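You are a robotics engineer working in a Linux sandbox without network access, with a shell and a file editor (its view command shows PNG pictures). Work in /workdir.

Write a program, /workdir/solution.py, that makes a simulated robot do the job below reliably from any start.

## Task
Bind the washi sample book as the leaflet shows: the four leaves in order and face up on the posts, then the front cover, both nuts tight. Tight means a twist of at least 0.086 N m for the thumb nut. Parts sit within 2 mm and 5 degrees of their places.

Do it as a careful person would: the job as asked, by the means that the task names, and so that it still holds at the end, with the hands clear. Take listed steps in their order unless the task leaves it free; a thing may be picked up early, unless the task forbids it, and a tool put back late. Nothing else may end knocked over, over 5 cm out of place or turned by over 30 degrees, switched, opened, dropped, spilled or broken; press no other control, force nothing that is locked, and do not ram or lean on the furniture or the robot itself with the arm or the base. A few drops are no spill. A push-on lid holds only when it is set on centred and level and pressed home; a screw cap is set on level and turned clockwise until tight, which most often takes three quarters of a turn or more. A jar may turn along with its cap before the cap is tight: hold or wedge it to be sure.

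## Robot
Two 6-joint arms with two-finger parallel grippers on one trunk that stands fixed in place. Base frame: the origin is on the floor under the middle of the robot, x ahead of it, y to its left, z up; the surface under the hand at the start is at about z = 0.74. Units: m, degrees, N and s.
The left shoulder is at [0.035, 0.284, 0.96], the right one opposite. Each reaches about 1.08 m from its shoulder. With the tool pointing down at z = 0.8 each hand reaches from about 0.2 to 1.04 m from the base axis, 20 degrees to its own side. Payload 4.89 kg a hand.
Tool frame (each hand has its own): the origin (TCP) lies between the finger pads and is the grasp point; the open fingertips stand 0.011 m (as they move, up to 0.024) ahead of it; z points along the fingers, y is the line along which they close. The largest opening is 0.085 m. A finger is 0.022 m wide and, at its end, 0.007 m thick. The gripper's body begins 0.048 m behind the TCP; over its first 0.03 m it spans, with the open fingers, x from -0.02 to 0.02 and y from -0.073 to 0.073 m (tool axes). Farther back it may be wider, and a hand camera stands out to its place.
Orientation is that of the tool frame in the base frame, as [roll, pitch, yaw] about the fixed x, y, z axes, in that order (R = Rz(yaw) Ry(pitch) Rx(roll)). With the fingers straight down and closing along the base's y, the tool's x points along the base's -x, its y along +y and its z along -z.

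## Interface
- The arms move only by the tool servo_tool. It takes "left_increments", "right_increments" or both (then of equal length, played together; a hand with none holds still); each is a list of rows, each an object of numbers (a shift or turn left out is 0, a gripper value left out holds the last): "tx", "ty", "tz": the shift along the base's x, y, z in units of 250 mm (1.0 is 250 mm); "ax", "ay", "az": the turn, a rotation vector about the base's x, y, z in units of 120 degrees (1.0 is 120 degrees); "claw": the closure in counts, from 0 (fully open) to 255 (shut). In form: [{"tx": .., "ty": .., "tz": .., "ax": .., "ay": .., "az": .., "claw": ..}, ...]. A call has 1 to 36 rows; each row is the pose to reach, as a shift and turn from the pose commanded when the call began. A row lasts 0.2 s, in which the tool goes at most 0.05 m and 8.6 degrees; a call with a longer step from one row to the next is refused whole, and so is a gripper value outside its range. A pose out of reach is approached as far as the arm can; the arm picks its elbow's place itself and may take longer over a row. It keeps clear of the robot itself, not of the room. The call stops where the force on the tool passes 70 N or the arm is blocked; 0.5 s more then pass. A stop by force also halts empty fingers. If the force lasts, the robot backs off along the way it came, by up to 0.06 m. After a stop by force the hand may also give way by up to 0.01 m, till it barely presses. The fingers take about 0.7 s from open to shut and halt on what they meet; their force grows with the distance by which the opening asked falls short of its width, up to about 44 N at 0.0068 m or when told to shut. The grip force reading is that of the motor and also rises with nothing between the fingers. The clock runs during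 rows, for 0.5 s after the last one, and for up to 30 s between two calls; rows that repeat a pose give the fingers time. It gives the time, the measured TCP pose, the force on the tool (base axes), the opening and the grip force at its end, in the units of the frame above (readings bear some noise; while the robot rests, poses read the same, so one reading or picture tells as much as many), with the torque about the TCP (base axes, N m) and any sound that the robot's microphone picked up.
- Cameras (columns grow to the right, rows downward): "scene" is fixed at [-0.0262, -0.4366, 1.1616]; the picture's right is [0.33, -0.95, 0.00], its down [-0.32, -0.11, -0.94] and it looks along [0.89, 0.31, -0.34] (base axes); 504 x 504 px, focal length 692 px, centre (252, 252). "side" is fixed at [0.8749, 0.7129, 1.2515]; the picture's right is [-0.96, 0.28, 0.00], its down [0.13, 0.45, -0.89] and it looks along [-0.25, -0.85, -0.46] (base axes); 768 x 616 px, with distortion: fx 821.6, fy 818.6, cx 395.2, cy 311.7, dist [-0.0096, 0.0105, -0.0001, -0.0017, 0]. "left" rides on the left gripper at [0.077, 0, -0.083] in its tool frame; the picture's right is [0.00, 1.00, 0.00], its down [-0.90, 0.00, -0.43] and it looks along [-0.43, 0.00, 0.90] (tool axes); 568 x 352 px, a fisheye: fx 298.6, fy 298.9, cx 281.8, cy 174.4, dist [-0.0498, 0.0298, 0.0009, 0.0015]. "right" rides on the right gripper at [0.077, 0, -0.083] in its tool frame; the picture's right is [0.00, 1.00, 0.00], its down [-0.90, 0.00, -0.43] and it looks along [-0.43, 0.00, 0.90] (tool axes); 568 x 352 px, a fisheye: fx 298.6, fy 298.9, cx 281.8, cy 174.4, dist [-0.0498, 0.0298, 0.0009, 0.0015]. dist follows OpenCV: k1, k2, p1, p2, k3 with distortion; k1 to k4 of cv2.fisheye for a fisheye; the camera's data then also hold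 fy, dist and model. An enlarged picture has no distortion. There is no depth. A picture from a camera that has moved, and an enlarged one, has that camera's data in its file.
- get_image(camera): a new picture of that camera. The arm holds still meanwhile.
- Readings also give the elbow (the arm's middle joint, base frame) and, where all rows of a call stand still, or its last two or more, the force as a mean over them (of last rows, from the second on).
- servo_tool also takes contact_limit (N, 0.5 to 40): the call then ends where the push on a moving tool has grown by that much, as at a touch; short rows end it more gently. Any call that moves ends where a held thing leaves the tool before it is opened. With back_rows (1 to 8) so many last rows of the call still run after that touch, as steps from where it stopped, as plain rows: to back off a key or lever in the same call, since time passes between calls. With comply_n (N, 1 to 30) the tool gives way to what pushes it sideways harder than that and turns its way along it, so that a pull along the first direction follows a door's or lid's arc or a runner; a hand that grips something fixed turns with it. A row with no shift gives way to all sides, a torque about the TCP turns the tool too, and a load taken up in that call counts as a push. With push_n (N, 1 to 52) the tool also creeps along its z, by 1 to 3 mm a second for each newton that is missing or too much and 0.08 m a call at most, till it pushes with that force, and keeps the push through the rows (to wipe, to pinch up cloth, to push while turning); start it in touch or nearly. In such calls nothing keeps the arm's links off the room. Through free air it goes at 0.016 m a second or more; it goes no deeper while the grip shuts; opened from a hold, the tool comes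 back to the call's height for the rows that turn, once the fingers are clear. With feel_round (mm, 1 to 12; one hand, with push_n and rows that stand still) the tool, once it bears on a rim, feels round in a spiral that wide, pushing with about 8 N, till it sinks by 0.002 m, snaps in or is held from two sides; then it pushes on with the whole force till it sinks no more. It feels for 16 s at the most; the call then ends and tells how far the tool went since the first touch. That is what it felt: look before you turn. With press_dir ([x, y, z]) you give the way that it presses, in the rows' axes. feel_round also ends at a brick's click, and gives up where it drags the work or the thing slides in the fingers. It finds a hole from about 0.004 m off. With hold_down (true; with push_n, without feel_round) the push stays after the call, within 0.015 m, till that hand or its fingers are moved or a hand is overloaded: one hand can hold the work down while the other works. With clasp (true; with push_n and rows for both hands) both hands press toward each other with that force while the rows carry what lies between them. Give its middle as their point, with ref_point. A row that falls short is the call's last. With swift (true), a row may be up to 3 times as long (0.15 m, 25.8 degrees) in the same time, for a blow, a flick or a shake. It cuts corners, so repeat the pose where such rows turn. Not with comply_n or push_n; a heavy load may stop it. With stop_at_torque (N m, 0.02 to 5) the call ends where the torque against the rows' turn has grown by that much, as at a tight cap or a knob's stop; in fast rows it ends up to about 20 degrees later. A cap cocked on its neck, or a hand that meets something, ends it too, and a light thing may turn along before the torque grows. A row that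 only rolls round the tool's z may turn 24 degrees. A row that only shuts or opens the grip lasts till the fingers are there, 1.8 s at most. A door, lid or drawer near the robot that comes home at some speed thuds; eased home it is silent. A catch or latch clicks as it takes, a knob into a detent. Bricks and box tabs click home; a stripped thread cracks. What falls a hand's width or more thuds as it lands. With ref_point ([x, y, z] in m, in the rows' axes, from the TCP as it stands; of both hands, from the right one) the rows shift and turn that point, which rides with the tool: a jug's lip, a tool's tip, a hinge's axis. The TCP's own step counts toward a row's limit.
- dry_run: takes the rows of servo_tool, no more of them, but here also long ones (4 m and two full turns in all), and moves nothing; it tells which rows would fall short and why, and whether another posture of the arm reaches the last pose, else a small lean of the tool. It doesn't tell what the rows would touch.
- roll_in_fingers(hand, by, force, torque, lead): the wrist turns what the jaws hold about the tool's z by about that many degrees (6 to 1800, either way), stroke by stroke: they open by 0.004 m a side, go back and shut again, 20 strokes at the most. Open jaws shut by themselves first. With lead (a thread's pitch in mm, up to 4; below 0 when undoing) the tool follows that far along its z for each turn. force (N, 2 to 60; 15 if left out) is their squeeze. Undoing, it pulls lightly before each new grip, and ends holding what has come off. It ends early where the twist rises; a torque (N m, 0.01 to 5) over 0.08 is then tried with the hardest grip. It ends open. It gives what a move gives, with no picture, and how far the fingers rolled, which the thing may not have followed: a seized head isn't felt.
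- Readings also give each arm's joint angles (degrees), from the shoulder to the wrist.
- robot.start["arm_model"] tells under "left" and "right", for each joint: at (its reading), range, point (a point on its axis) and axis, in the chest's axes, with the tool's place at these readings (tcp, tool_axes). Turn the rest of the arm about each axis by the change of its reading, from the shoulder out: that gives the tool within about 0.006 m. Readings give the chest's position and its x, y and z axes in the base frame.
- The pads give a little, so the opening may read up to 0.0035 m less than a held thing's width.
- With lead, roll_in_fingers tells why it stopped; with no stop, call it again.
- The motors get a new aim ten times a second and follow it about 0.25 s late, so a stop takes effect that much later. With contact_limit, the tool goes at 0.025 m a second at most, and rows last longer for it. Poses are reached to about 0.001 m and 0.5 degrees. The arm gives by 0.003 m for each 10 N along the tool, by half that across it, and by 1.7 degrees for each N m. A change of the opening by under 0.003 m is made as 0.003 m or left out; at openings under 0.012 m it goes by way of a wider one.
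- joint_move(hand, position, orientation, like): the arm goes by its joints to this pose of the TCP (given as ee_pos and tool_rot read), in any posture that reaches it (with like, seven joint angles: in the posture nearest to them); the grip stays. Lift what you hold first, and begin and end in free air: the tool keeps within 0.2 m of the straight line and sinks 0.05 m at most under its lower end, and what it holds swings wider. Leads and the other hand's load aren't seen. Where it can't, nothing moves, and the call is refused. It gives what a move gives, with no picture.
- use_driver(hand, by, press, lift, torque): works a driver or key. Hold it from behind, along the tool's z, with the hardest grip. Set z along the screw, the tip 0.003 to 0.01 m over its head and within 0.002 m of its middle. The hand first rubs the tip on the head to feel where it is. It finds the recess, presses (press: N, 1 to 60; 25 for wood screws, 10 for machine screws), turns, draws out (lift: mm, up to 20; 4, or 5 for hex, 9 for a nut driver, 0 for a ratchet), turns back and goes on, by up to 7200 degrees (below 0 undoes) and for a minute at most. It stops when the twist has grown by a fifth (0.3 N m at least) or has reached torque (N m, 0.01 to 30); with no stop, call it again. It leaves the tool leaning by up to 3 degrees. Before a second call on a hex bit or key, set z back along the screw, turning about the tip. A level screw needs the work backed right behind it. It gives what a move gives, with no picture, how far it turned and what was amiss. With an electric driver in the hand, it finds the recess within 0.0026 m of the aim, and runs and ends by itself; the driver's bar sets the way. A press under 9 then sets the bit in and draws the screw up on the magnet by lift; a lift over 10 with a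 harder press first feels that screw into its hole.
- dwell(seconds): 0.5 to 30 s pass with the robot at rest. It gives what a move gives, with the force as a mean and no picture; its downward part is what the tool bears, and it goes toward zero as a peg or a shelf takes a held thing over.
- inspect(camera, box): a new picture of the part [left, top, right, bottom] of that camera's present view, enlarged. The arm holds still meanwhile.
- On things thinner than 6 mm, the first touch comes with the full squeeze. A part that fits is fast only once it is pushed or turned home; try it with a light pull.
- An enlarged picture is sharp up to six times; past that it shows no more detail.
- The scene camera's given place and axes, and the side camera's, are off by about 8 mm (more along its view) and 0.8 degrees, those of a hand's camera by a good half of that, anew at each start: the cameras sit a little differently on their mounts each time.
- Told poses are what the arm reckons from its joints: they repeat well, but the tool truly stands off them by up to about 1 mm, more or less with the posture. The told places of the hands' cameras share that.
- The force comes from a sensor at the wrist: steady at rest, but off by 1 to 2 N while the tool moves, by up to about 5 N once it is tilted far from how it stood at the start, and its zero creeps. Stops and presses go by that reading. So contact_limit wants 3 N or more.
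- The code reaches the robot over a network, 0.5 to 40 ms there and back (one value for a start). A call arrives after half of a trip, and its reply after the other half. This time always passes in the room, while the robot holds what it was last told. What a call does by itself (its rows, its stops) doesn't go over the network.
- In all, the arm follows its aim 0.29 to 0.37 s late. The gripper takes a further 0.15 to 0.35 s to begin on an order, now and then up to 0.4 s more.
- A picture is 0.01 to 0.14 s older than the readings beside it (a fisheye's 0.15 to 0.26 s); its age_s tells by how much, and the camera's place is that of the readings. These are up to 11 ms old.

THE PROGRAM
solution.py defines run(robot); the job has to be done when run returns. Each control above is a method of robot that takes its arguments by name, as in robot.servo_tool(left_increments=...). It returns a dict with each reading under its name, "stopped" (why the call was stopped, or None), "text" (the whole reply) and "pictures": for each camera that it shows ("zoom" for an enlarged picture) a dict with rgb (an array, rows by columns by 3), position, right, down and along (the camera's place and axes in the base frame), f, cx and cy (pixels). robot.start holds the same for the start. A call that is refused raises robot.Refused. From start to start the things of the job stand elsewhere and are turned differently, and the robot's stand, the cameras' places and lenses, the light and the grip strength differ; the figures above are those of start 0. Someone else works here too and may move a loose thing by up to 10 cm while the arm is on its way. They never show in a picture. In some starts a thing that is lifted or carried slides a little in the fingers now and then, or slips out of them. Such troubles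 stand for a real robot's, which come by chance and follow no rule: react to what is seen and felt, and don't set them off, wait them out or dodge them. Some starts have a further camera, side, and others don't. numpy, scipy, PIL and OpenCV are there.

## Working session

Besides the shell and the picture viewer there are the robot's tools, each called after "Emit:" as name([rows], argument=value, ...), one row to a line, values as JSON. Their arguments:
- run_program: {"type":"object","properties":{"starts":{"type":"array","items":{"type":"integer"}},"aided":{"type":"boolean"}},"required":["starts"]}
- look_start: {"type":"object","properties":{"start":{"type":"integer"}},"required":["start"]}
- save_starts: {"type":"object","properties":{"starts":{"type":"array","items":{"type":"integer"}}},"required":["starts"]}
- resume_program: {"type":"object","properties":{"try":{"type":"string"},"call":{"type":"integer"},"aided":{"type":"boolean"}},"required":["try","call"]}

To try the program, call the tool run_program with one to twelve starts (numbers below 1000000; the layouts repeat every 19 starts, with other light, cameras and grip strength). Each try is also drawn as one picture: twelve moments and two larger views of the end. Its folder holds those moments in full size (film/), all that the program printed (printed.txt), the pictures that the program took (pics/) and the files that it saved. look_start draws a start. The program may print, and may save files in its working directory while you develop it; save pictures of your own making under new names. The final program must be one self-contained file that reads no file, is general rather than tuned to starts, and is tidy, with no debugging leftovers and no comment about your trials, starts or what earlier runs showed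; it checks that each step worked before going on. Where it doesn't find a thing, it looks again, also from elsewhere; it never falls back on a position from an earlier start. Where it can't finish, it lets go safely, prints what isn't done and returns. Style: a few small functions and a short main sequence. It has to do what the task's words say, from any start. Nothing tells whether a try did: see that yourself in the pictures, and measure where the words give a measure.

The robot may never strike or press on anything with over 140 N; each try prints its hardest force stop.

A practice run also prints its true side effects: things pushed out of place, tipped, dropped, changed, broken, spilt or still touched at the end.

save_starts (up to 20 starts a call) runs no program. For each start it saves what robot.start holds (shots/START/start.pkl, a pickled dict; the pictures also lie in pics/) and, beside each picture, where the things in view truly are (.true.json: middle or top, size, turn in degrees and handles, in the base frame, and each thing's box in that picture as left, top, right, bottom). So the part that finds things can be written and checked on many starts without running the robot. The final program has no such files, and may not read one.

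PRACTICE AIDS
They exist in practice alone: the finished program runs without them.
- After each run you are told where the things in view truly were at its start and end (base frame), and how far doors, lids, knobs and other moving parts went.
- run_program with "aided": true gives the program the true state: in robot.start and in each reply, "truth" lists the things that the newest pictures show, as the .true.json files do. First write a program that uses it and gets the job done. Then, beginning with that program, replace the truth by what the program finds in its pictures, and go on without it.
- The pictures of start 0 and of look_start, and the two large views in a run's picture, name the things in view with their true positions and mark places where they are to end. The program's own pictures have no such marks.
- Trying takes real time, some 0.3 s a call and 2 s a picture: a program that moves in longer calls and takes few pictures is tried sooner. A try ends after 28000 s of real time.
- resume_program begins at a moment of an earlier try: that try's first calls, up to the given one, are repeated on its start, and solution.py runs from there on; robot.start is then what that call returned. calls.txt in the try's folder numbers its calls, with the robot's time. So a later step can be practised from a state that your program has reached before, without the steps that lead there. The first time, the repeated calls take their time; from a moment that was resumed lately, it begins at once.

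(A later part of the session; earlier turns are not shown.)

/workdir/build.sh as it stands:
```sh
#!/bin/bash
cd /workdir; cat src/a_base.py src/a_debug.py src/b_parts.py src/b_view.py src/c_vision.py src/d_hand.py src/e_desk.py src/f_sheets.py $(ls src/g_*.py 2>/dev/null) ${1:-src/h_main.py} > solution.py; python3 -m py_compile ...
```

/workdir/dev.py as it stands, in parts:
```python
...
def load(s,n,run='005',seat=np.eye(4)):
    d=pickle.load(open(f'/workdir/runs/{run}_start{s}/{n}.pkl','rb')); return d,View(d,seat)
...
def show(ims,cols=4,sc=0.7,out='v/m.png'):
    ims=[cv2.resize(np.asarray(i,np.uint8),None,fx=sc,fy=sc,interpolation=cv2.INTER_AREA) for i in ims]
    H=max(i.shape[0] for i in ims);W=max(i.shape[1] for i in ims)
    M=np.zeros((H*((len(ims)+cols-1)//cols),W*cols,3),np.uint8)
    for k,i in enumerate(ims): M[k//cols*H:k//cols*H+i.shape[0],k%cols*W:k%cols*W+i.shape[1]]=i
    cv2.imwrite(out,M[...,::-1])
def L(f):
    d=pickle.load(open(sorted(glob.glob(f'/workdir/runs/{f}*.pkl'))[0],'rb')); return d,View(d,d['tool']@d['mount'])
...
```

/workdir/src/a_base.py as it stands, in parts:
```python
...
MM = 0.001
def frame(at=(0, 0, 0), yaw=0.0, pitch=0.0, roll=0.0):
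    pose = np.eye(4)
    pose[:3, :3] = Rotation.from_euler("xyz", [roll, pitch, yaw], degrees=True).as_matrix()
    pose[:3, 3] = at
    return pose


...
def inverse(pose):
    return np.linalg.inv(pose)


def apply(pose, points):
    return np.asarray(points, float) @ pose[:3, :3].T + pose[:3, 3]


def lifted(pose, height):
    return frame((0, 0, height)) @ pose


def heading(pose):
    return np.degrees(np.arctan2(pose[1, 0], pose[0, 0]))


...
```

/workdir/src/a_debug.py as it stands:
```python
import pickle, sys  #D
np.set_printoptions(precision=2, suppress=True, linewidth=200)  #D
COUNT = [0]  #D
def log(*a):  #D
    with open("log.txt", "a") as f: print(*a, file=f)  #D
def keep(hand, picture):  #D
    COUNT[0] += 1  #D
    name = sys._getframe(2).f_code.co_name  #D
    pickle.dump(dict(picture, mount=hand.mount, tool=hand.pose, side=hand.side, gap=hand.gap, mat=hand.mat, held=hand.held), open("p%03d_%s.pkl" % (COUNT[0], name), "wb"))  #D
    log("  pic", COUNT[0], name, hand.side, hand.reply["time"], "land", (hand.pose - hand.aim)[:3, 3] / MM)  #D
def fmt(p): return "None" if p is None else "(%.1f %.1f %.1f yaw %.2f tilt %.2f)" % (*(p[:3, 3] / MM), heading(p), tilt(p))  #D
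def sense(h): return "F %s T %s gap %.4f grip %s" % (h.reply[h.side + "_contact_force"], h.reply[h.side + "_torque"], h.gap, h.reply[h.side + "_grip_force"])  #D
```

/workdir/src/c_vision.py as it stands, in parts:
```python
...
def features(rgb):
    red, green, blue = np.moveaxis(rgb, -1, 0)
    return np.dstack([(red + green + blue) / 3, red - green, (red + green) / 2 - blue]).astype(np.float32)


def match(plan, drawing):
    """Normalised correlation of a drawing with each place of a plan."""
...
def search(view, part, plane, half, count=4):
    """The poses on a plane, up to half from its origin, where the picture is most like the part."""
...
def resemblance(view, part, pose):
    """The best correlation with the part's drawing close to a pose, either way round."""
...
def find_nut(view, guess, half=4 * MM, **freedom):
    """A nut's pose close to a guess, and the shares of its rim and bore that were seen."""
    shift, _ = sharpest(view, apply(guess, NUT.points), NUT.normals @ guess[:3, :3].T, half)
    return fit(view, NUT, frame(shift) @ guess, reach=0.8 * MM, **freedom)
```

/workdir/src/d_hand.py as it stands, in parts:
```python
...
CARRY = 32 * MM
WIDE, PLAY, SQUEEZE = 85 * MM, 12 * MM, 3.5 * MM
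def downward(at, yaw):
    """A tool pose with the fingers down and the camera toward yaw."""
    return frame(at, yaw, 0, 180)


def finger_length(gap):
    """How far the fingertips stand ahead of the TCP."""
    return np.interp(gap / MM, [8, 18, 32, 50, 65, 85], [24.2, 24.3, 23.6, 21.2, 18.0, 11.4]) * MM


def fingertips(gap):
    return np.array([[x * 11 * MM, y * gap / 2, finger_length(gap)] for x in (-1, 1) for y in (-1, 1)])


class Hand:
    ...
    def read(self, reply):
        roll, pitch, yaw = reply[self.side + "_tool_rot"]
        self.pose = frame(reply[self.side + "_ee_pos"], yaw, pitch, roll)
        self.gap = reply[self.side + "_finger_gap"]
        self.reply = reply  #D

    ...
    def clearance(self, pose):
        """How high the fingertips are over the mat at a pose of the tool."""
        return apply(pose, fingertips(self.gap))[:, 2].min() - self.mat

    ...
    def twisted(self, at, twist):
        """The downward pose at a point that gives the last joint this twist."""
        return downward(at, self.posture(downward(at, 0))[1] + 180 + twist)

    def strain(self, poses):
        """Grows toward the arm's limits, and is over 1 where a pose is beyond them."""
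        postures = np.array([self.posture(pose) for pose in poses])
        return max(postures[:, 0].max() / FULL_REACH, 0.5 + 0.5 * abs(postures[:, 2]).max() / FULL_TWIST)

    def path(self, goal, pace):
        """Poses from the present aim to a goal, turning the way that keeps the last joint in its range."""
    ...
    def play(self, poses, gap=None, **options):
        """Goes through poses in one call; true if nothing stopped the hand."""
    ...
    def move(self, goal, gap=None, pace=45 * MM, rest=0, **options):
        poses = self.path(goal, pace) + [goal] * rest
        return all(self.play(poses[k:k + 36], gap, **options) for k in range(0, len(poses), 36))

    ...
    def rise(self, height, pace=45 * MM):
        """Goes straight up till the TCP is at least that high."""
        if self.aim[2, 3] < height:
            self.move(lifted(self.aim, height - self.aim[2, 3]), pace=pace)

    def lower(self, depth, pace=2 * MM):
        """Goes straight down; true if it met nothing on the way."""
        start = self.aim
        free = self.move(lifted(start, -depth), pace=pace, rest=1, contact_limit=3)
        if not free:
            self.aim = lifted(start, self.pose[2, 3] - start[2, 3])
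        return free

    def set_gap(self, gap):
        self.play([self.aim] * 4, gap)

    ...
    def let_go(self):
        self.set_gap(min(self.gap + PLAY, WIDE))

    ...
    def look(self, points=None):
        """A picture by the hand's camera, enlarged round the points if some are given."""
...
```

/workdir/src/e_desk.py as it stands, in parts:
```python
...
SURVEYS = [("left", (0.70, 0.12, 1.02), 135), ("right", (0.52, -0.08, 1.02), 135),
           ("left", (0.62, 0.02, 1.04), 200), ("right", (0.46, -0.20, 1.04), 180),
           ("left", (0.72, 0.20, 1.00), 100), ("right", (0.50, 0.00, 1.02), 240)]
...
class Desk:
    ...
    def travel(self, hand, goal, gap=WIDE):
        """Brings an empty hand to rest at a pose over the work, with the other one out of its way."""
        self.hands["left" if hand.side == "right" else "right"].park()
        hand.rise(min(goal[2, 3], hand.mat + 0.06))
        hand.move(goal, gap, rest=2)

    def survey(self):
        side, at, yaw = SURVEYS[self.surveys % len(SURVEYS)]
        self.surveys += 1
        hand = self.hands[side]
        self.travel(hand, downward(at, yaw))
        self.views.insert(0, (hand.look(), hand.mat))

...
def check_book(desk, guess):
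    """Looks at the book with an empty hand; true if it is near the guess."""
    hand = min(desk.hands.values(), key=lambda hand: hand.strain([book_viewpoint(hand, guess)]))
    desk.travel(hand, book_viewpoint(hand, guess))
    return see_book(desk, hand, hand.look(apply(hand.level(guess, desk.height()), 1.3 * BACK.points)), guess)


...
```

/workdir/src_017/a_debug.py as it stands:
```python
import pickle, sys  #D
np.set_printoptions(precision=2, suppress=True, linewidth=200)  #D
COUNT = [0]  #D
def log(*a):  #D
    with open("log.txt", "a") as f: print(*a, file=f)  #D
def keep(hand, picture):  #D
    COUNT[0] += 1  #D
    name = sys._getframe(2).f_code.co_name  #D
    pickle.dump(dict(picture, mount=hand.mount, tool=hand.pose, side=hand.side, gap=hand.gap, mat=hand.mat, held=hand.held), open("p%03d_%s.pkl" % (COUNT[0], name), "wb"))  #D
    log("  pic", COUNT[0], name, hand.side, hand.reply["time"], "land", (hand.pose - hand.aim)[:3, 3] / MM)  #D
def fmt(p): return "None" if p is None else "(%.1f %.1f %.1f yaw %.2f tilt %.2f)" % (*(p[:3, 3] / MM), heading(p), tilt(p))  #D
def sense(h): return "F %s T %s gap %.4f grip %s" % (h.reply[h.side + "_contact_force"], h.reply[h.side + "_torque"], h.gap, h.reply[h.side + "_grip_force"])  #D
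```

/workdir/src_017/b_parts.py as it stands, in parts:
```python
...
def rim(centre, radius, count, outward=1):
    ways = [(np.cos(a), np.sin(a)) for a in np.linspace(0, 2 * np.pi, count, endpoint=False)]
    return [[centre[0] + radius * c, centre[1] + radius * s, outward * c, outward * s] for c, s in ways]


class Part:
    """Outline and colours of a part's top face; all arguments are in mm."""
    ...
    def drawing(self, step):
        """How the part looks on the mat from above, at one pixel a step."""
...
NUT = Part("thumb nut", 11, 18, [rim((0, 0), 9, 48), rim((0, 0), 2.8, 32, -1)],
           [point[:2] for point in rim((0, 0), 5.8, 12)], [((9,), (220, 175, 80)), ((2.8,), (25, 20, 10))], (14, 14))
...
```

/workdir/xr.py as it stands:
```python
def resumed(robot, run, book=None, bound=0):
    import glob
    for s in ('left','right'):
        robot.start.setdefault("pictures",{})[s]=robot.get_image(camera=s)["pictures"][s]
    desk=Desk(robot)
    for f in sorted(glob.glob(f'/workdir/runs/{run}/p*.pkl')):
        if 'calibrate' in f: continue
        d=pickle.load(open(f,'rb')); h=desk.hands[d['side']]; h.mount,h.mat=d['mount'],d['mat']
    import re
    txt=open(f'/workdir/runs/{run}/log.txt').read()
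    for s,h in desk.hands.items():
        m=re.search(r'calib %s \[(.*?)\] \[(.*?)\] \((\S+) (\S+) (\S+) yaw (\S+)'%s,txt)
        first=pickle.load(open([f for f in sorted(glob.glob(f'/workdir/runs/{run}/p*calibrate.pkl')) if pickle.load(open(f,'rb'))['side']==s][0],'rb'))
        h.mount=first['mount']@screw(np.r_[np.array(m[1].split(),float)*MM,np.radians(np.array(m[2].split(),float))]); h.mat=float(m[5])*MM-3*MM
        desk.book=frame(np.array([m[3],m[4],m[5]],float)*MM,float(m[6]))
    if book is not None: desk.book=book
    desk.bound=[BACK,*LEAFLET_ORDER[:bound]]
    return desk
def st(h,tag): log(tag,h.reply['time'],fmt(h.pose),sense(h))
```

```bash
cd /workdir && cat > e4.py <<'E'
exec(open('/workdir/xr.py').read())
def truth(robot,h,tag):
    r=robot.get_image(camera=h.side)
    ts=[t for t in r.get('truth',[]) if 'nut' in t['name']]
    log(tag,[(t['centre'],t['yaw'],t['tilt'],t['size']) for t in ts]); return ts
def tip_over(hand, middle, yaw):
    def tool(lean, height):
        return downward(middle + [0, 0, height], yaw) @ frame(pitch=lean) @ frame((-3 * MM, 0, 1 * MM - finger_length(NUT.width)))
    hand.move(tool(-30, 20 * MM), NUT.width + PLAY, rest=1)
    hand.lower(20 * MM, 4 * MM); st(hand,'down'); log('clear',hand.clearance(hand.pose))
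    hand.set_gap(NUT.width - SQUEEZE); st(hand,'shut')
    hand.move(tool(-30, 15 * MM), pace=10*MM)
    hand.move(tool(50, 15 * MM), rest=1); st(hand,'swung')
    hand.look(apply(hand.pose,fingertips(30*MM)))
    hand.lower(hand.clearance(hand.pose), 3*MM); st(hand,'set'); log('clear',hand.clearance(hand.pose))
    hand.look(apply(hand.pose,fingertips(30*MM)))
    hand.let_go()
    hand.look(apply(hand.pose,fingertips(30*MM)))
    hand.move(lifted(hand.aim,25*MM),pace=10*MM)
def run(robot):
    desk=resumed(robot,'016_start2',bound=5); h=desk.hands['right']
    at=np.array([0.5305,-0.092,h.mat+4.5*MM])
    yaw=heading(h.twisted(at,90)); log('yaw',yaw)
    for k in range(4):
        desk.travel(h,downward(at+[0,0,60*MM],yaw),50*MM)
        ts=truth(robot,h,'truth')
        v=h.look(at+3*NUT.points)
        if k==0:
            nut,sh=find_nut(v,frame(at+[0,0,4.5*MM])); log(fmt(nut),sh); at[:2]=nut[:2,3]
            off=at[:2]-min([t['centre'][:2] for t in ts],key=lambda c:np.linalg.norm(c-at[:2]))
        else:
            t=min(ts,key=lambda t:np.linalg.norm(t['centre'][:2]-at[:2])); at[:2]=t['centre'][:2]+off; at[2]=h.mat+(9*MM if 45<t['tilt']<135 else 4.5*MM)
        if k<3: tip_over(h,at.copy(),yaw)
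E
./build.sh e4.py
```

```text
1025 solution.py
```

Emit:
resume_program(try="016_start2", call=227, aided=true)

```text
start 2: the program ran to its end; ended at 544 s after 50 calls; force stops 0; side effects: none; picture: runs/025_start2/film.png
truly, at the start (base frame, m): back cover middle [0.646, 0.006, 0.758], turned -7.0 degrees; blue sample leaf middle [0.814, 0.126, 0.763], turned -133.0 degrees; green sample leaf middle [0.57, -0.238, 0.763], turned -138.0 degrees; yellow sample leaf middle [0.878, 0.063, 0.763], turned -137.0 degrees; pink sample leaf middle [0.75, 0.19, 0.763], turned -132.0 degrees; front cover middle [0.509, -0.177, 0.763], turned -133.0 degrees; thumb nut middle [0.478, -0.065, 0.753], turned 26.0 degrees; thumb nut middle [0.448, -0.105, 0.753], turned 162.0 degrees; long leaf rest middle [0.817, 0.124, 0.755], turned -135.0 degrees; short leaf rest middle [0.541, -0.209, 0.755], turned -135.0 degrees; black work mat middle [0.636, 0.0, 0.744], turned -135.0 degrees; sample book leaflet middle [0.841, -0.241, 0.873], turned -138.0 degrees
truly, at the end (base frame, m): back cover middle [0.649, -0.001, 0.758], turned -6.0 degrees; blue sample leaf middle [0.649, -0.001, 0.752], turned -6.0 degrees; green sample leaf middle [0.649, -0.002, 0.754], turned -6.0 degrees; yellow sample leaf middle [0.649, -0.001, 0.756], turned -6.0 degrees; pink sample leaf middle [0.649, -0.001, 0.758], turned -6.0 degrees; front cover middle [0.65, 0.002, 0.76], turned -6.0 degrees; thumb nut middle [0.606, 0.024, 0.767], turned -22.0 degrees; thumb nut middle [0.537, -0.085, 0.757], turned -159.0 degrees; short leaf rest middle [0.541, -0.209, 0.755], turned -135.0 degrees; black work mat middle [0.637, 0.0, 0.744], turned -135.0 degrees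; sample book leaflet middle [0.841, -0.241, 0.873], turned -138.0 degrees; long leaf rest middle [0.817, 0.123, 0.755], turned -135.0 degrees
```

```bash
cd /workdir && grep -v '  pic' runs/025_start2/log.txt | cut -c1-220; cat > t7.py <<'E'
from dev import *
ims=[pickle.load(open(f,'rb'))['rgb'] for f in sorted(glob.glob('runs/025_start2/p*.pkl'))]
ims=[cv2.resize(i,(450,int(450*i.shape[0]/i.shape[1]))) for i in ims]
show(ims,4,0.9)
E
python3 t7.py
```

```text
yaw -68.62961010633327
truth [([0.606, 0.024, 0.767], -22.0, 0, [0.018, 0.018, 0.011]), ([0.531, -0.092, 0.753], 174.0, 180, [0.018, 0.018, 0.011])]
(530.8 -92.2 757.4 yaw 0.00 tilt 0.32) [0.98 0.31]
down 480.9 (534.5 -101.3 774.2 yaw -68.70 tilt 30.00) F [-0.1, -1.0, 2.3] T [-0.04, -0.1, -0.07] gap 0.0301 grip 0.2
clear 0.00045681125630847585
shut 482.8 (534.7 -101.4 774.4 yaw -68.60 tilt 30.00) F [-0.8, -1.1, 4.8] T [-0.01, -0.12, -0.08] gap 0.0180 grip 18.6
swung 488.0 (524.1 -73.9 779.7 yaw -68.50 tilt 49.80) F [-2.1, 0.2, -2.0] T [-0.21, -0.24, 0.17] gap 0.0180 grip 18.8
set 490.1 (523.9 -74.0 771.9 yaw -68.50 tilt 49.80) F [-1.7, -0.1, -1.0] T [-0.08, -0.16, 0.16] gap 0.0180 grip 18.7
clear 9.343981929033074e-05
truth [([0.606, 0.024, 0.767], -22.0, 0, [0.018, 0.018, 0.011]), ([0.537, -0.087, 0.757], -158.0, 90, [0.018, 0.018, 0.011])]
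down 502.9 (540.5 -95.8 778.5 yaw -68.50 tilt 29.90) F [0.6, -0.8, 2.6] T [-0.08, -0.02, -0.03] gap 0.0301 grip 0.1
clear 0.004775516396678725
shut 505.0 (540.4 -95.8 778.6 yaw -68.50 tilt 29.90) F [0.5, -1.3, 2.4] T [-0.01, -0.02, -0.04] gap 0.0177 grip 18.9
swung 510.2 (530.2 -69.5 783.8 yaw -69.20 tilt 49.80) F [-1.5, -0.7, -1.5] T [-0.09, -0.15, 0.16] gap 0.0177 grip 19.3
set 512.5 (529.7 -69.7 772.2 yaw -69.20 tilt 49.70) F [-1.9, -0.4, -1.4] T [-0.1, -0.18, 0.2] gap 0.0177 grip 18.9
clear 0.0003658413927716264
truth [([0.606, 0.024, 0.767], -22.0, 0, [0.018, 0.018, 0.011]), ([0.537, -0.087, 0.753], -176.0, 0, [0.018, 0.018, 0.011])]
down 525.3 (540.6 -96.3 773.9 yaw -68.70 tilt 30.00) F [0.8, -0.9, 2.3] T [-0.06, 0.02, -0.01] gap 0.0295 grip 0.1
clear 8.694539495734954e-05
shut 528.1 (540.8 -95.9 774.3 yaw -68.70 tilt 30.00) F [-0.5, -0.9, 5.4] T [-0.05, -0.11, -0.09] gap 0.0177 grip 12.7
swung 533.2 (530.1 -69.3 779.9 yaw -68.80 tilt 50.00) F [-1.8, -0.9, -1.8] T [-0.08, -0.2, 0.2] gap 0.0170 grip 19.7
set 536.0 (530.2 -69.3 771.9 yaw -68.80 tilt 50.00) F [-2.3, -0.6, -1.0] T [-0.07, -0.23, 0.22] gap 0.0177 grip 12.4
clear 0.00014579576269846406
truth [([0.606, 0.024, 0.767], -22.0, 0, [0.018, 0.018, 0.011]), ([0.537, -0.085, 0.757], -159.0, 90, [0.018, 0.018, 0.011])]
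```

View /workdir/v/m.png

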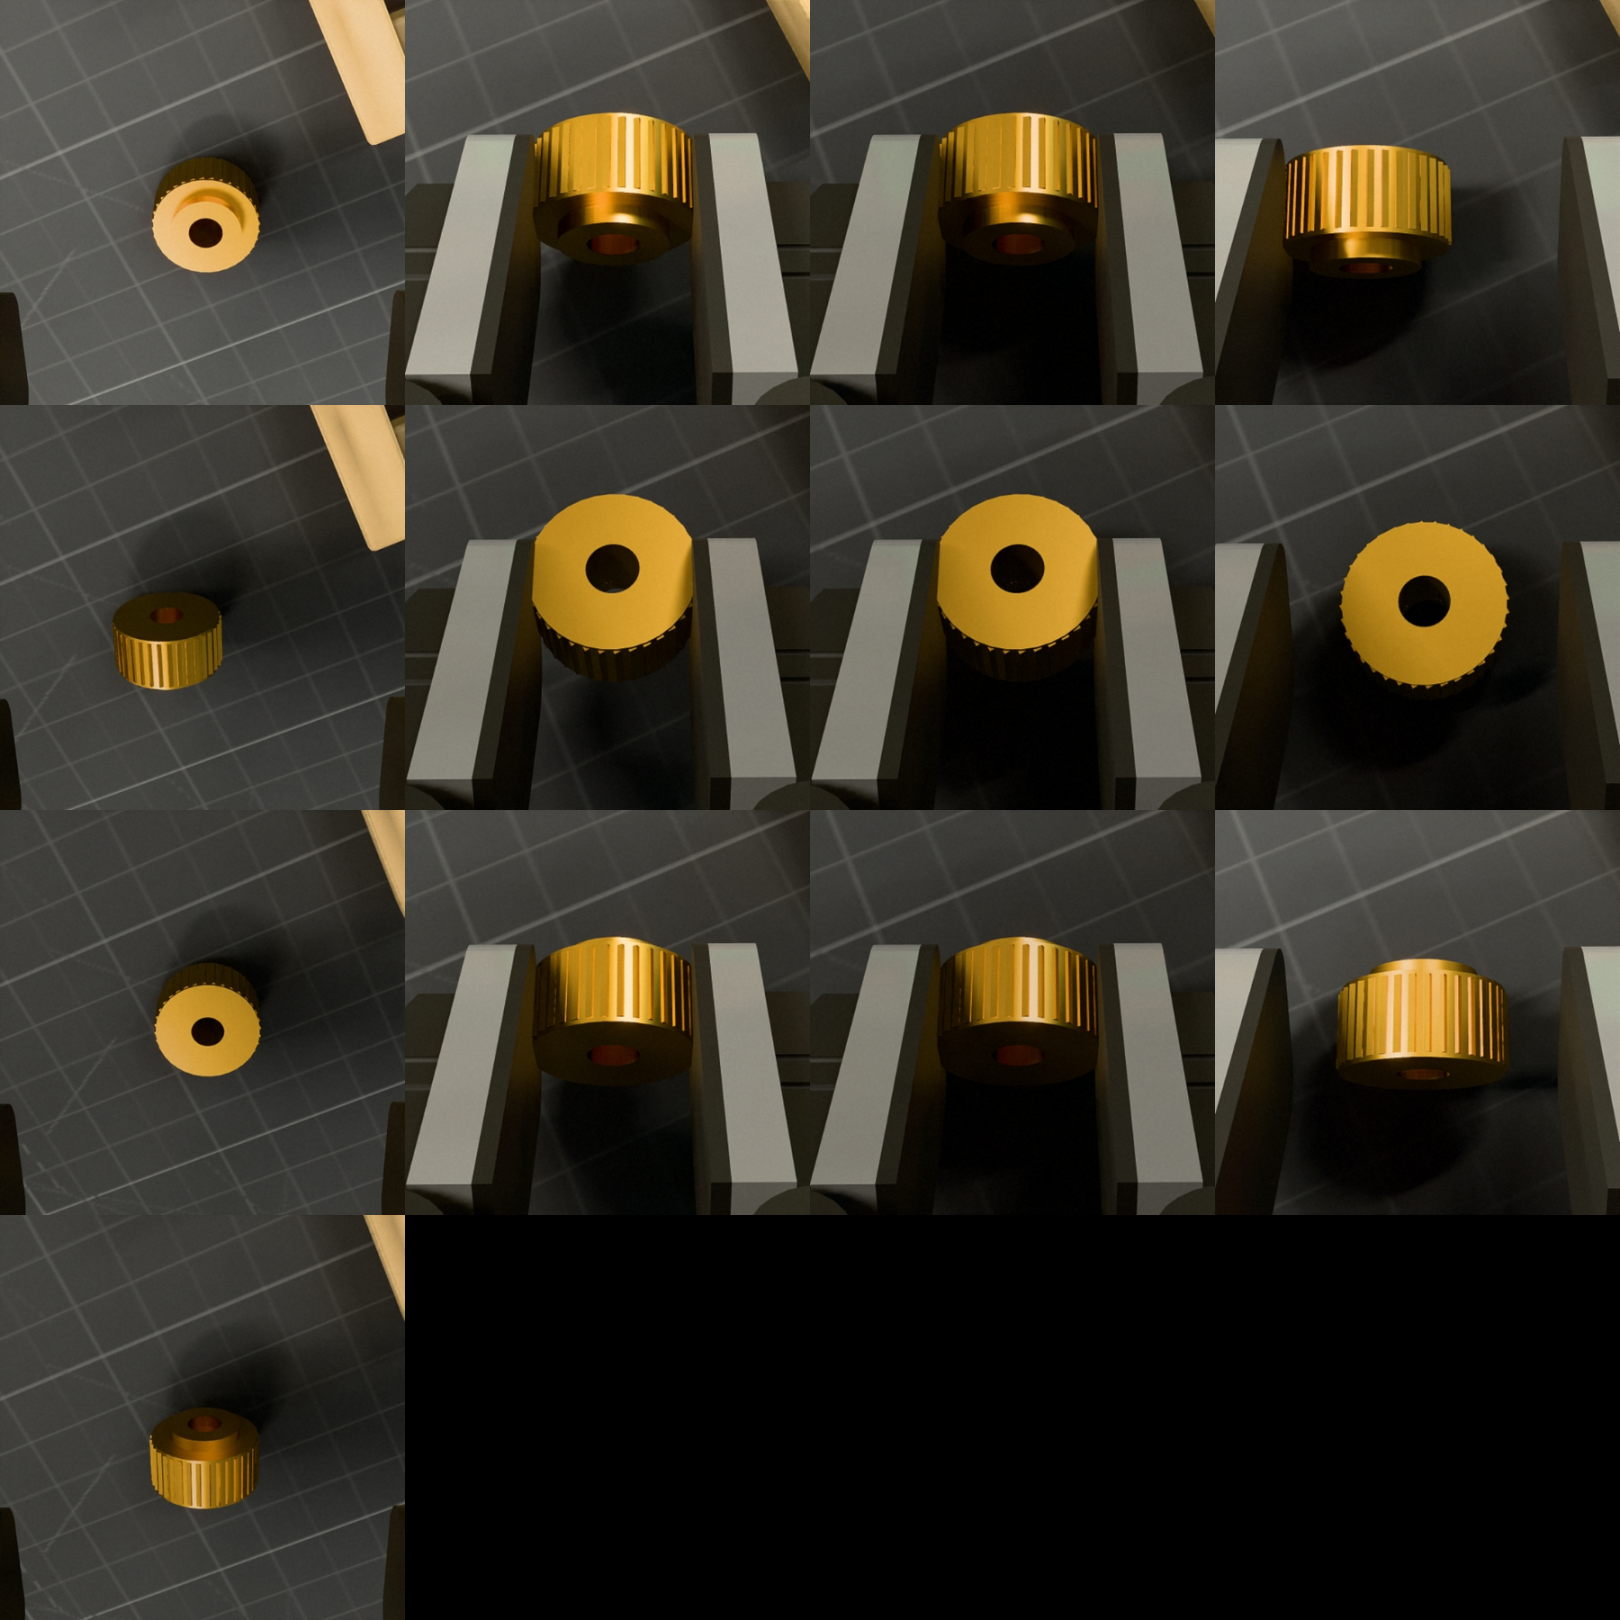

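```bash
cd /workdir && cat > e5.py <<'E'
exec(open('/workdir/xr.py').read())
import json
def nuts(r): return [t for t in r.get('truth',[]) if 'nut' in t['name']]
def run(robot):
    desk=resumed(robot,'024_start9',bound=5); h=desk.hands['right']
    check_book(desk,desk.book)
    rng=np.random.default_rng(3)
    at=np.array([0.47,-0.084,0.753]); other=np.array([0.425,-0.131,0.753]); t=dict(tilt=0,yaw=0,centre=at)
    for k in range(14):
        yaw=heading(h.twisted(at,0))
        if 45<t['tilt']<135: yaw=min([t['yaw']+90,t['yaw']-90],key=lambda y:h.strain([downward(at,y)]))
        tool=downward(at+[0,0,finger_length(0.018)-2*MM+h.mat-0.748],yaw)
        desk.travel(h,lifted(tool,25*MM),32*MM); h.lower(25*MM,5*MM); h.set_gap(14.5*MM); st(h,'grip')
        h.rise(h.mat+CARRY+24*MM,10*MM)
        goal=apply(desk.book,[rng.uniform(-.06,.06),rng.uniform(-.03,.01) if k%3 else -0.08,0]); goal[2]=h.aim[2,3]
        way=frame(yaw=rng.uniform(0,360))[:3,0]
        h.move(downward(goal-way*0.06,yaw))
        sp=0.03 if k%2 else 0.008
        poses=[frame(way*(0.06-3*sp))@h.aim] if sp<0.02 else []
        if poses: h.move(poses[0])
        h.play([frame(way*sp*j)@h.aim for j in range(1,5)],28*MM)
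        h.rise(h.mat+0.08)
        desk.surveys=k%2; desk.survey()
        hh=desk.hands[SURVEYS[k%2][0]]
        ts=[t for t in nuts(robot.get_image(camera=hh.side)) if np.linalg.norm(t['centre']-other)>0.01]
        if not ts: ts=[t for t in nuts(robot.get_image(camera='scene')) if np.linalg.norm(t['centre']-other)>0.01]
        t=ts[0]; at=np.array(t['centre']); log('DROP',k,goal,way,sp,t['centre'],t['yaw'],t['tilt'],'in book',apply(inverse(desk.book),at)/MM)
        above=h.twisted([*at[:2],h.mat+70*MM],rng.uniform(-60,60))
        desk.travel(h,above@frame((-77*MM,0,0))); h.look(at+4*NUT.points)
        h.move(above,50*MM,rest=2); h.look(at+3*NUT.points)
        t=min(nuts(robot.get_image(camera=h.side)),key=lambda t:np.linalg.norm(t['centre']-at)); at=np.array(t['centre'])
        log('TRUTH',COUNT[0],json.dumps(t))
E
./build.sh e5.py
```

```text
1024 solution.py
```

Emit:
resume_program(try="024_start9", call=129, aided=true)

```text
start 9: the program ran to its end; ended at 660 s after 242 calls; force stops 0; side effects: none; picture: runs/026_start9/film.png
truly, at the start (base frame, m): back cover middle [0.639, -0.011, 0.758], turned -134.0 degrees; blue sample leaf middle [0.803, 0.129, 0.763], turned -132.0 degrees; green sample leaf middle [0.565, -0.239, 0.763], turned -137.0 degrees; yellow sample leaf middle [0.868, 0.067, 0.763], turned -136.0 degrees; pink sample leaf middle [0.738, 0.192, 0.763], turned -131.0 degrees; front cover middle [0.503, -0.179, 0.763], turned -132.0 degrees; thumb nut middle [0.47, -0.084, 0.753], turned -134.0 degrees; thumb nut middle [0.425, -0.131, 0.753], turned -134.0 degrees; short leaf rest middle [0.536, -0.211, 0.755], turned -134.0 degrees; black work mat middle [0.628, 0.0, 0.744], turned -134.0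 degrees; sample book leaflet middle [0.9, -0.188, 0.873], turned -129.0 degrees; long leaf rest middle [0.806, 0.127, 0.755], turned -134.0 degrees
truly, at the end (base frame, m): back cover middle [0.639, -0.011, 0.758], turned -134.0 degrees; blue sample leaf middle [0.64, -0.011, 0.752], turned -134.0 degrees; green sample leaf middle [0.639, -0.011, 0.754], turned -134.0 degrees; yellow sample leaf middle [0.64, -0.012, 0.756], turned -134.0 degrees; pink sample leaf middle [0.64, -0.012, 0.758], turned -134.0 degrees; front cover middle [0.642, -0.014, 0.76], turned -134.0 degrees; thumb nut middle [0.588, 0.062, 0.757], turned -132.0 degrees; thumb nut middle [0.425, -0.131, 0.753], turned -134.0 degrees; black work mat middle [0.628, 0.0, 0.744], turned -134.0 degrees; long leaf rest middle [0.806, 0.127, 0.755], turned -134.0 degrees; short leaf rest middle [0.536, -0.211, 0.755], turned -134.0 degrees; sample book leaflet middle [0.9, -0.188, 0.873], turned -129.0 degrees
```

```bash
cd /workdir && grep 'DROP\|^grip\|STOP' runs/026_start9/log.txt | cut -c1-200; cat > t7.py <<'E'
from dev import *
ims=[pickle.load(open(f,'rb'))['rgb'] for f in sorted(glob.glob('runs/026_start9/p*run.pkl'))]
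ims=[cv2.resize(i,(300,int(300*i.shape[0]/i.shape[1]))) for i in ims]
show(ims,6,1)
E
python3 t7.py
```

```text
grip 290.1 (470.8 -84.3 774.8 yaw -155.20 tilt 0.40) F [-0.2, 0.3, 0.4] T [-0.05, -0.02, 0.0] gap 0.0176 grip 17.3
DROP 0 [0.62 0.08 0.8 ] [0.08 1.   0.  ] 0.008 [0.617, 0.062, 0.753] -144.0 0 in book [-37.92 -70.9    2.24]
grip 322.5 (703.2 91.6 775.5 yaw -150.60 tilt 0.20) F [0.1, 0.2, 0.0] T [-0.03, 0.03, -0.01] gap 0.0176 grip 17.4
DROP 1 [ 0.62 -0.    0.8 ] [-0.91  0.41  0.  ] 0.03 [0.66, -0.026, 0.767] -134.0 0 in book [-3.98 20.98 16.24]
grip 343.5 (660.3 -25.8 789.0 yaw -157.30 tilt 0.22) F [-0.6, 0.3, 0.1] T [-0.05, -0.09, 0.01] gap 0.0180 grip 17.5
DROP 2 [0.67 0.02 0.8 ] [0.76 0.66 0.  ] 0.008 [0.652, 0.0, 0.767] -140.0 0 in book [-17.25  -2.76  16.24]
grip 373.3 (652.1 0.6 788.9 yaw -155.30 tilt 0.28) F [-0.3, 0.2, 0.0] T [-0.03, -0.03, -0.01] gap 0.0172 grip 18.2
DROP 3 [0.58 0.04 0.8 ] [-0.91  0.42  0.  ] 0.03 [0.613, 0.033, 0.753] -124.0 180 in book [-14.19 -53.76   2.24]
   STOP right 392.2 stopped in row 9 (right hand): the force on the tool changed by as much as was asked; the commanded pose now l off [0.6 0.6 3.9] F [-0.7, 0.1, 1.4] T [-0.03, -0.08, 0.0] gap 0.0320
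grip 394.0 (613.8 33.2 781.4 yaw -151.20 tilt 0.36) F [1.1, 0.3, 3.9] T [-0.03, -0.07, 0.01] gap 0.0148 grip 0.8
DROP 4 [ 0.63 -0.04  0.8 ] [-0.21  0.98  0.  ] 0.008 [0.613, 0.033, 0.753] -124.0 180 in book [-14.19 -53.76   2.24]
   STOP right 423.3 stopped in row 9 (right hand): the force on the tool changed by as much as was asked; the commanded pose now l off [-0.1  0.6  3.8] F [-0.7, 0.1, 1.3] T [-0.03, -0.09, 0.0] gap 0.0
grip 425.4 (613.3 33.4 781.3 yaw -151.40 tilt 0.10) F [-1.3, -0.4, 6.6] T [-0.03, -0.06, -0.01] gap 0.0112 grip 0.0
DROP 5 [ 0.61 -0.02  0.8 ] [1.   0.01 0.  ] 0.03 [0.613, 0.033, 0.753] -124.0 180 in book [-14.19 -53.76   2.24]
   STOP right 447.3 stopped in row 10 (right hand): the force on the tool changed by as much as was asked; the commanded pose now  off [0.2 1.  3.8] F [-0.8, 0.1, 1.4] T [-0.02, -0.1, 0.0] gap 0.0324 
grip 449.9 (613.8 33.8 781.2 yaw -151.30 tilt 0.32) F [-1.2, -0.9, 6.3] T [-0.09, -0.05, 0.0] gap 0.0148 grip 0.0
DROP 6 [0.6  0.06 0.8 ] [-0.39  0.92  0.  ] 0.008 [0.612, 0.034, 0.753] -126.0 180 in book [-14.22 -55.17   2.24]
   STOP right 478.9 stopped in row 10 (right hand): the force on the tool changed by as much as was asked; the commanded pose now  off [0.2 1.1 3.2] F [-0.9, 0.2, 1.1] T [-0.06, -0.09, -0.02] gap 0.03
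grip 480.9 (612.1 35.2 778.6 yaw -151.10 tilt 0.20) F [-0.7, 0.3, -0.2] T [-0.05, -0.08, 0.0] gap 0.0180 grip 18.3
DROP 7 [ 0.63 -0.01  0.8 ] [ 0.15 -0.99  0.  ] 0.03 [0.614, 0.025, 0.757] -132.0 90 in book [ -9.09 -47.51   6.24]
grip 501.3 (614.5 26.3 779.3 yaw 138.50 tilt 0.14) F [-0.7, -0.4, 0.2] T [0.01, -0.07, -0.01] gap 0.0176 grip 17.3
DROP 8 [ 0.61 -0.02  0.8 ] [0.84 0.54 0.  ] 0.008 [0.603, -0.025, 0.77] -132.0 90 in book [ 34.67 -20.93  19.24]
grip 534.1 (603.1 -24.3 792.4 yaw 138.40 tilt 0.32) F [-0.7, 0.7, -0.1] T [-0.08, -0.1, -0.01] gap 0.0172 grip 17.2
   STOP right 535.7 stopped in row 5 (right hand): the held thing left the tool; the commanded pose is now the measured one off [0.2 0.6 0.3] F [-0.4, -0.1, -0.2] T [0.01, -0.07, -0.03] gap 0.0148 gri
DROP 9 [0.55 0.   0.8 ] [0.27 0.96 0.  ] 0.03 [0.603, -0.024, 0.77] -132.0 90 in book [ 33.94 -21.63  19.24]
grip 557.0 (603.3 -24.2 792.5 yaw 138.10 tilt 0.14) F [-0.9, 0.5, 0.2] T [-0.07, -0.14, 0.0] gap 0.0172 grip 17.8
DROP 10 [0.66 0.   0.8 ] [-0.17 -0.98  0.  ] 0.008 [0.66, 0.021, 0.77] -132.0 90 in book [-37.97 -11.48  19.24]
grip 588.9 (660.0 20.8 791.6 yaw 138.00 tilt 0.22) F [-0.6, 0.2, -0.1] T [-0.03, -0.1, -0.01] gap 0.0172 grip 17.8
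DROP 11 [ 0.61 -0.04  0.8 ] [-0.41 -0.91  0.  ] 0.03 [0.634, 0.009, 0.77] -133.0 90 in book [-11.33 -22.    19.24]
grip 612.0 (633.9 9.0 791.8 yaw 137.10 tilt 0.14) F [-0.8, 0.2, 0.1] T [-0.03, -0.11, -0.01] gap 0.0172 grip 17.3
DROP 12 [0.59 0.05 0.8 ] [ 0.05 -1.    0.  ] 0.008 [0.589, 0.064, 0.757] -133.0 90 in book [-20.03 -92.53   6.24]
grip 645.6 (588.5 64.1 779.1 yaw 137.10 tilt 0.20) F [-0.8, 0.2, 0.1] T [-0.04, -0.12, 0.0] gap 0.0176 grip 17.6
   STOP right 647.2 stopped in row 6 (right hand): the held thing left the tool; the commanded pose is now the measured one off [-0.2  0.  -0.3] F [-0.9, 0.3, -0.4] T [-0.06, -0.14, -0.01] gap 0.0148 
DROP 13 [0.68 0.02 0.8 ] [-0.79  0.62  0.  ] 0.03 [0.588, 0.062, 0.757] -132.0 90 in book [-17.89 -91.87   6.24]
```

View /workdir/v/m.png

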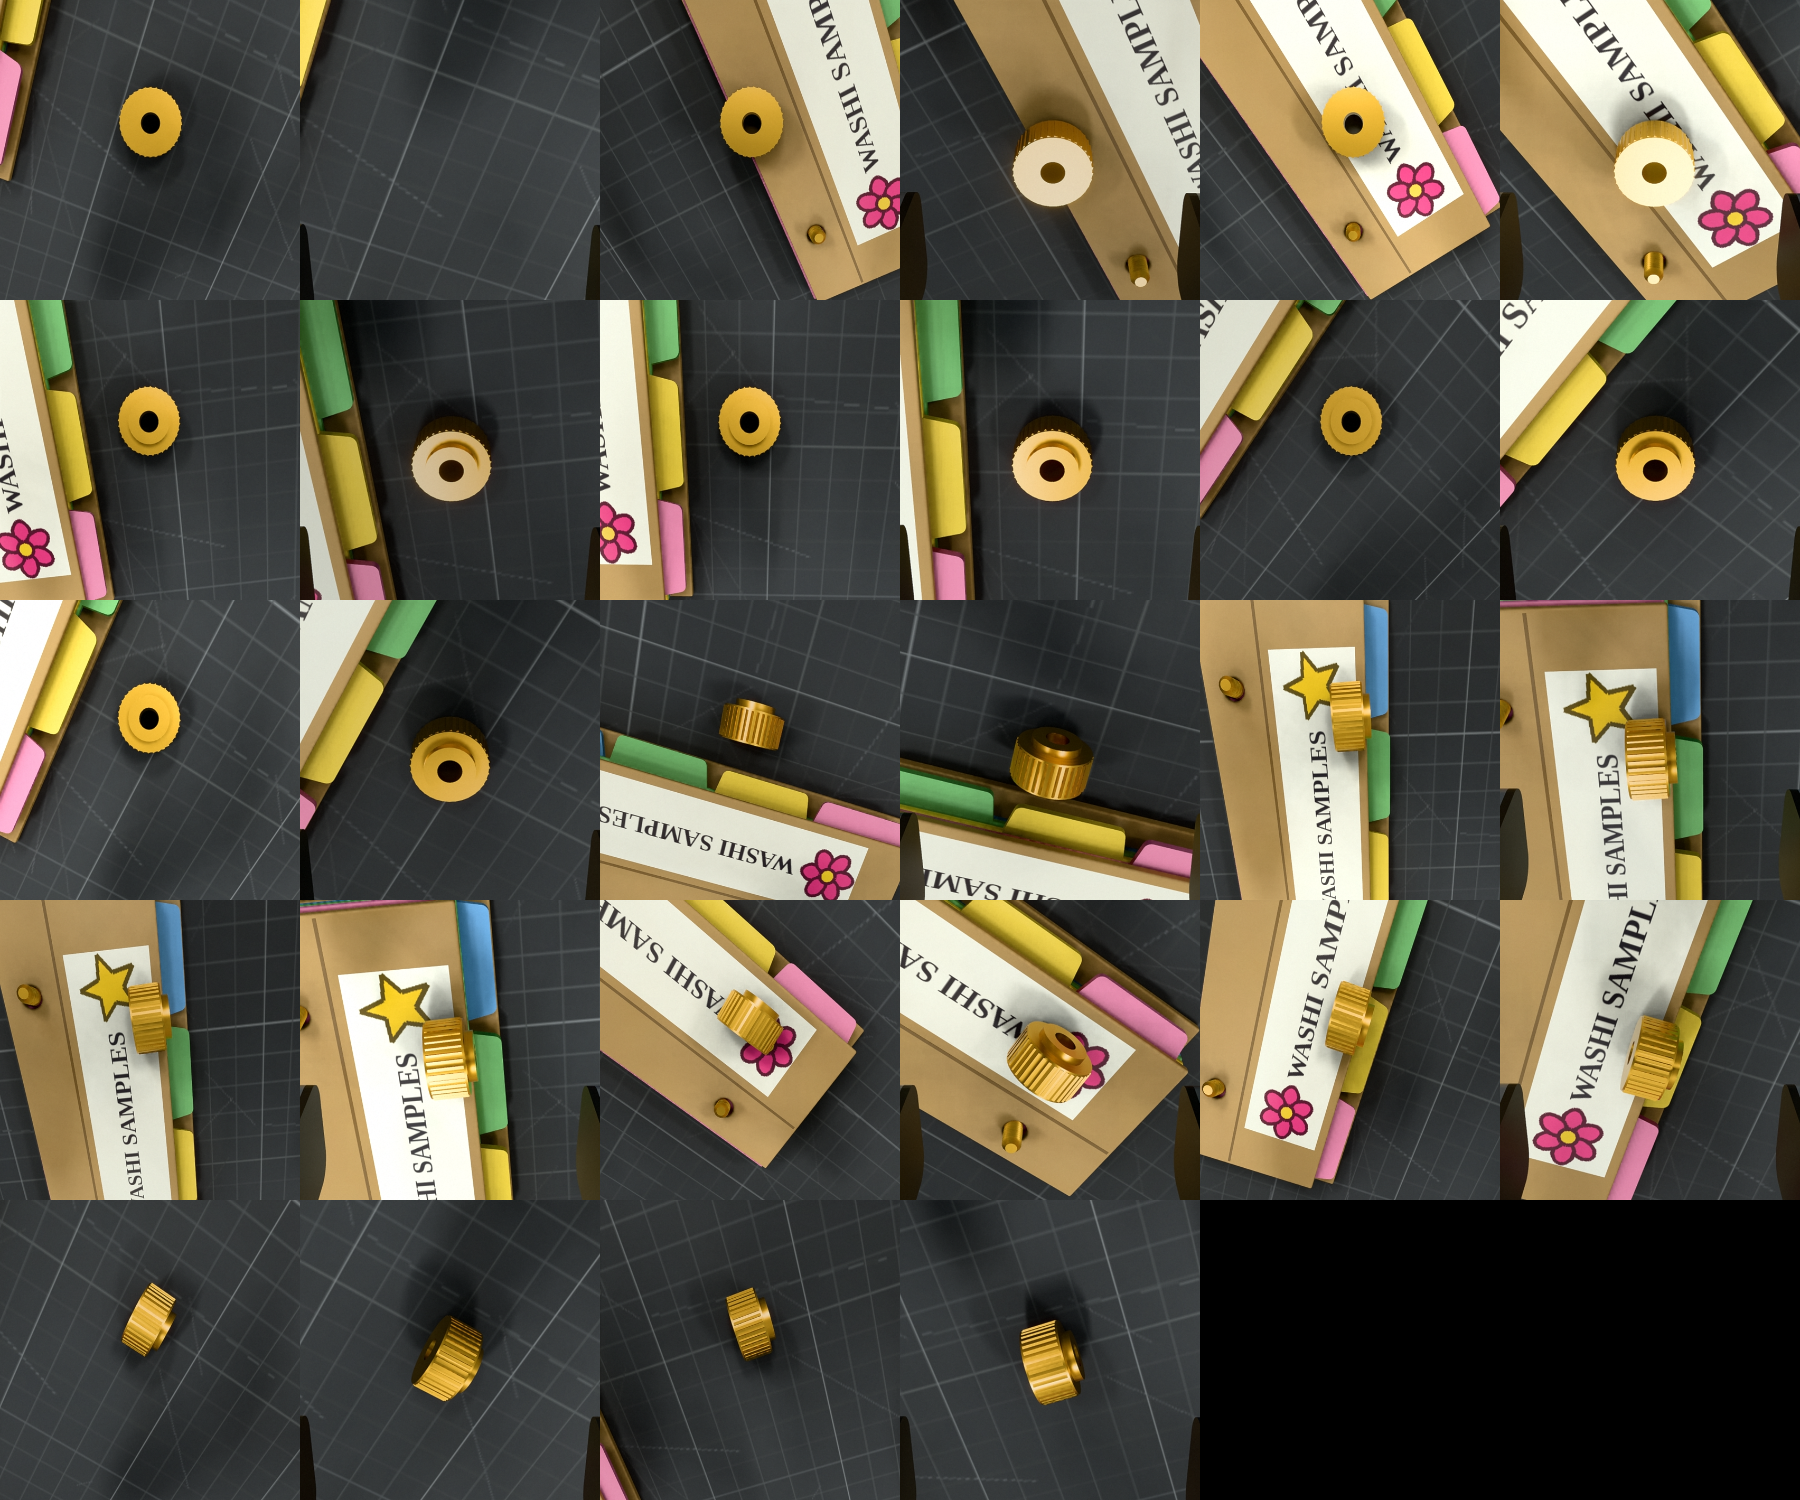

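```bash
cd /workdir && cat > t8.py <<'E'
from dev import *
import json,re
T={}
for l in open('runs/026_start9/log.txt'):
    if l.startswith('TRUTH'): n=int(l.split()[1]); T[n-1]=json.loads(l.split(None,2)[2])
BORE = Part("bore", 11, 18, [rim((0, 0), 2.8, 32, -1)], [(5,0)], [((9,), (220, 175, 80)), ((2.8,), (25, 20, 10))], (6, 6))
def grooves(view, plane, half):
    step = 0.2 * MM
    plan = view.plan(plane, half, step)
    red, green, blue = np.moveaxis(plan, -1, 0)
    slope = cv2.Sobel(red, -1, 1, 0) + 1j * cv2.Sobel(red, -1, 0, 1)
    grain = slope ** 2 / (abs(slope) ** 2 + 40 ** 2) * (blue < 0.5 * red) * (green > 0.55 * red)
    grain = cv2.GaussianBlur(np.dstack([grain.real, grain.imag]), (0, 0), 3 * MM / step) @ [1, 1j]
    row, column = np.unravel_index(abs(grain).argmax(), grain.shape)
    return plane @ frame((np.array([column, row, len(plan) // 2]) - len(plan) // 2) * step, np.angle(grain[row, column], True) / 2), abs(grain).max()
if __name__=='__main__':
  for n,t in T.items():
    d,v=L(f'026_start9/p{n:03d}'); c=np.array(t['centre']); base=t['foot_top_z'][0]+d['mat']-0.748
    t0=time.time()
    g,s=grooves(v,frame((*c[:2],base+16*MM)),35*MM)
    plan=features(v.plan(frame((*c[:2],base+11*MM)),35*MM,MM)); m=match(plan,features(BORE.drawing(MM)))
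    r,cc=np.unravel_index(m.argmax(),m.shape)
    m2=m.copy(); m2[max(r-8,0):r+8,max(cc-8,0):cc+8]=0
    print(n,t['tilt'],t['yaw'],'grooves %.2f'%s,(g[:2,3]-c[:2])/MM,'%.1f'%heading(g),'bore %.2f'%m.max(),(cc-len(m)//2,r-len(m)//2),'next %.2f'%m2.max(),'%.2fs'%(time.time()-t0))
  for n in range(2,44,3):
    f=glob.glob(f'runs/026_start9/p{n+2:03d}_survey.pkl')
  for f in sorted(glob.glob('runs/026_start9/p*survey.pkl')):
    n=int(os.path.basename(f)[1:4]); d,v=L(f'026_start9/p{n:03d}'); t=T[n+1]; c=np.array(t['centre'])
    ps=search(v,NUT,frame((*c[:2],d['mat']+11*MM)),0.03,1)
    print(n,t['tilt'],c[2],[((p[:2,3]-c[:2])/MM,'%.2f'%resemblance(v,NUT,p)) for p in ps])
E
python3 t8.py
```

```text
3 0 -138.0 grooves 0.00 [-35. -35.] 0.0 bore 0.10 (np.int64(-23), np.int64(7)) next 0.10 0.10s
6 0 -134.0 grooves 0.20 [-7.   8.6] -43.0 bore 0.94 (np.int64(1), np.int64(0)) next 0.33 0.07s
9 0 -140.0 grooves 0.20 [-16.8  13. ] -43.8 bore 0.90 (np.int64(1), np.int64(0)) next 0.32 0.06s
12 180 -124.0 grooves 0.33 [ 24.8 -12.4] -43.4 bore 0.89 (np.int64(0), np.int64(-1)) next 0.32 0.06s
15 180 -124.0 grooves 0.35 [ 17.6 -20.6] -42.4 bore 0.89 (np.int64(0), np.int64(-1)) next 0.31 0.11s
18 180 -124.0 grooves 0.35 [ 18.2 -19.2] -44.4 bore 0.94 (np.int64(0), np.int64(0)) next 0.26 0.15s
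21 180 -126.0 grooves 0.36 [ 19.6 -20.4] -43.9 bore 0.95 (np.int64(1), np.int64(0)) next 0.26 0.06s
24 90 -132.0 grooves 0.51 [-0.2 -1.4] 48.6 bore 0.31 (np.int64(29), np.int64(-26)) next 0.30 0.06s
27 90 -132.0 grooves 0.47 [-1.8 -4.2] 48.4 bore 0.38 (np.int64(20), np.int64(-28)) next 0.33 0.06s
30 90 -132.0 grooves 0.48 [-1.6 -4.2] 48.1 bore 0.36 (np.int64(20), np.int64(-28)) next 0.34 0.06s
33 90 -132.0 grooves 0.43 [-2.6 -4.2] 48.7 bore 0.39 (np.int64(25), np.int64(-11)) next 0.34 0.09s
36 90 -133.0 grooves 0.47 [-1.2 -3.4] 47.0 bore 0.30 (np.int64(21), np.int64(5)) next 0.28 0.08s
39 90 -133.0 grooves 0.45 [-2.8 -5.2] 46.9 bore 0.25 (np.int64(-9), np.int64(-1)) next 0.24 0.11s
42 90 -132.0 grooves 0.51 [3.2 2.2] 48.4 bore 0.25 (np.int64(8), np.int64(9)) next 0.25 0.12s
2 0 0.753 []
5 0 0.767 [(array([7., 1.]), '0.70')]
8 0 0.767 []
11 180 0.753 [(array([-2.,  0.]), '0.78')]
14 180 0.753 [(array([0., 1.]), '0.91')]
17 180 0.753 [(array([-2.,  0.]), '0.80')]
20 180 0.753 [(array([1., 0.]), '0.91')]
23 90 0.757 [(array([-1., -1.]), '0.58')]
26 90 0.77 []
29 90 0.77 []
32 90 0.77 []
35 90 0.77 []
38 90 0.757 [(array([ 1., -1.]), '0.70')]
41 90 0.757 [(array([-1., -1.]), '0.68')]
```

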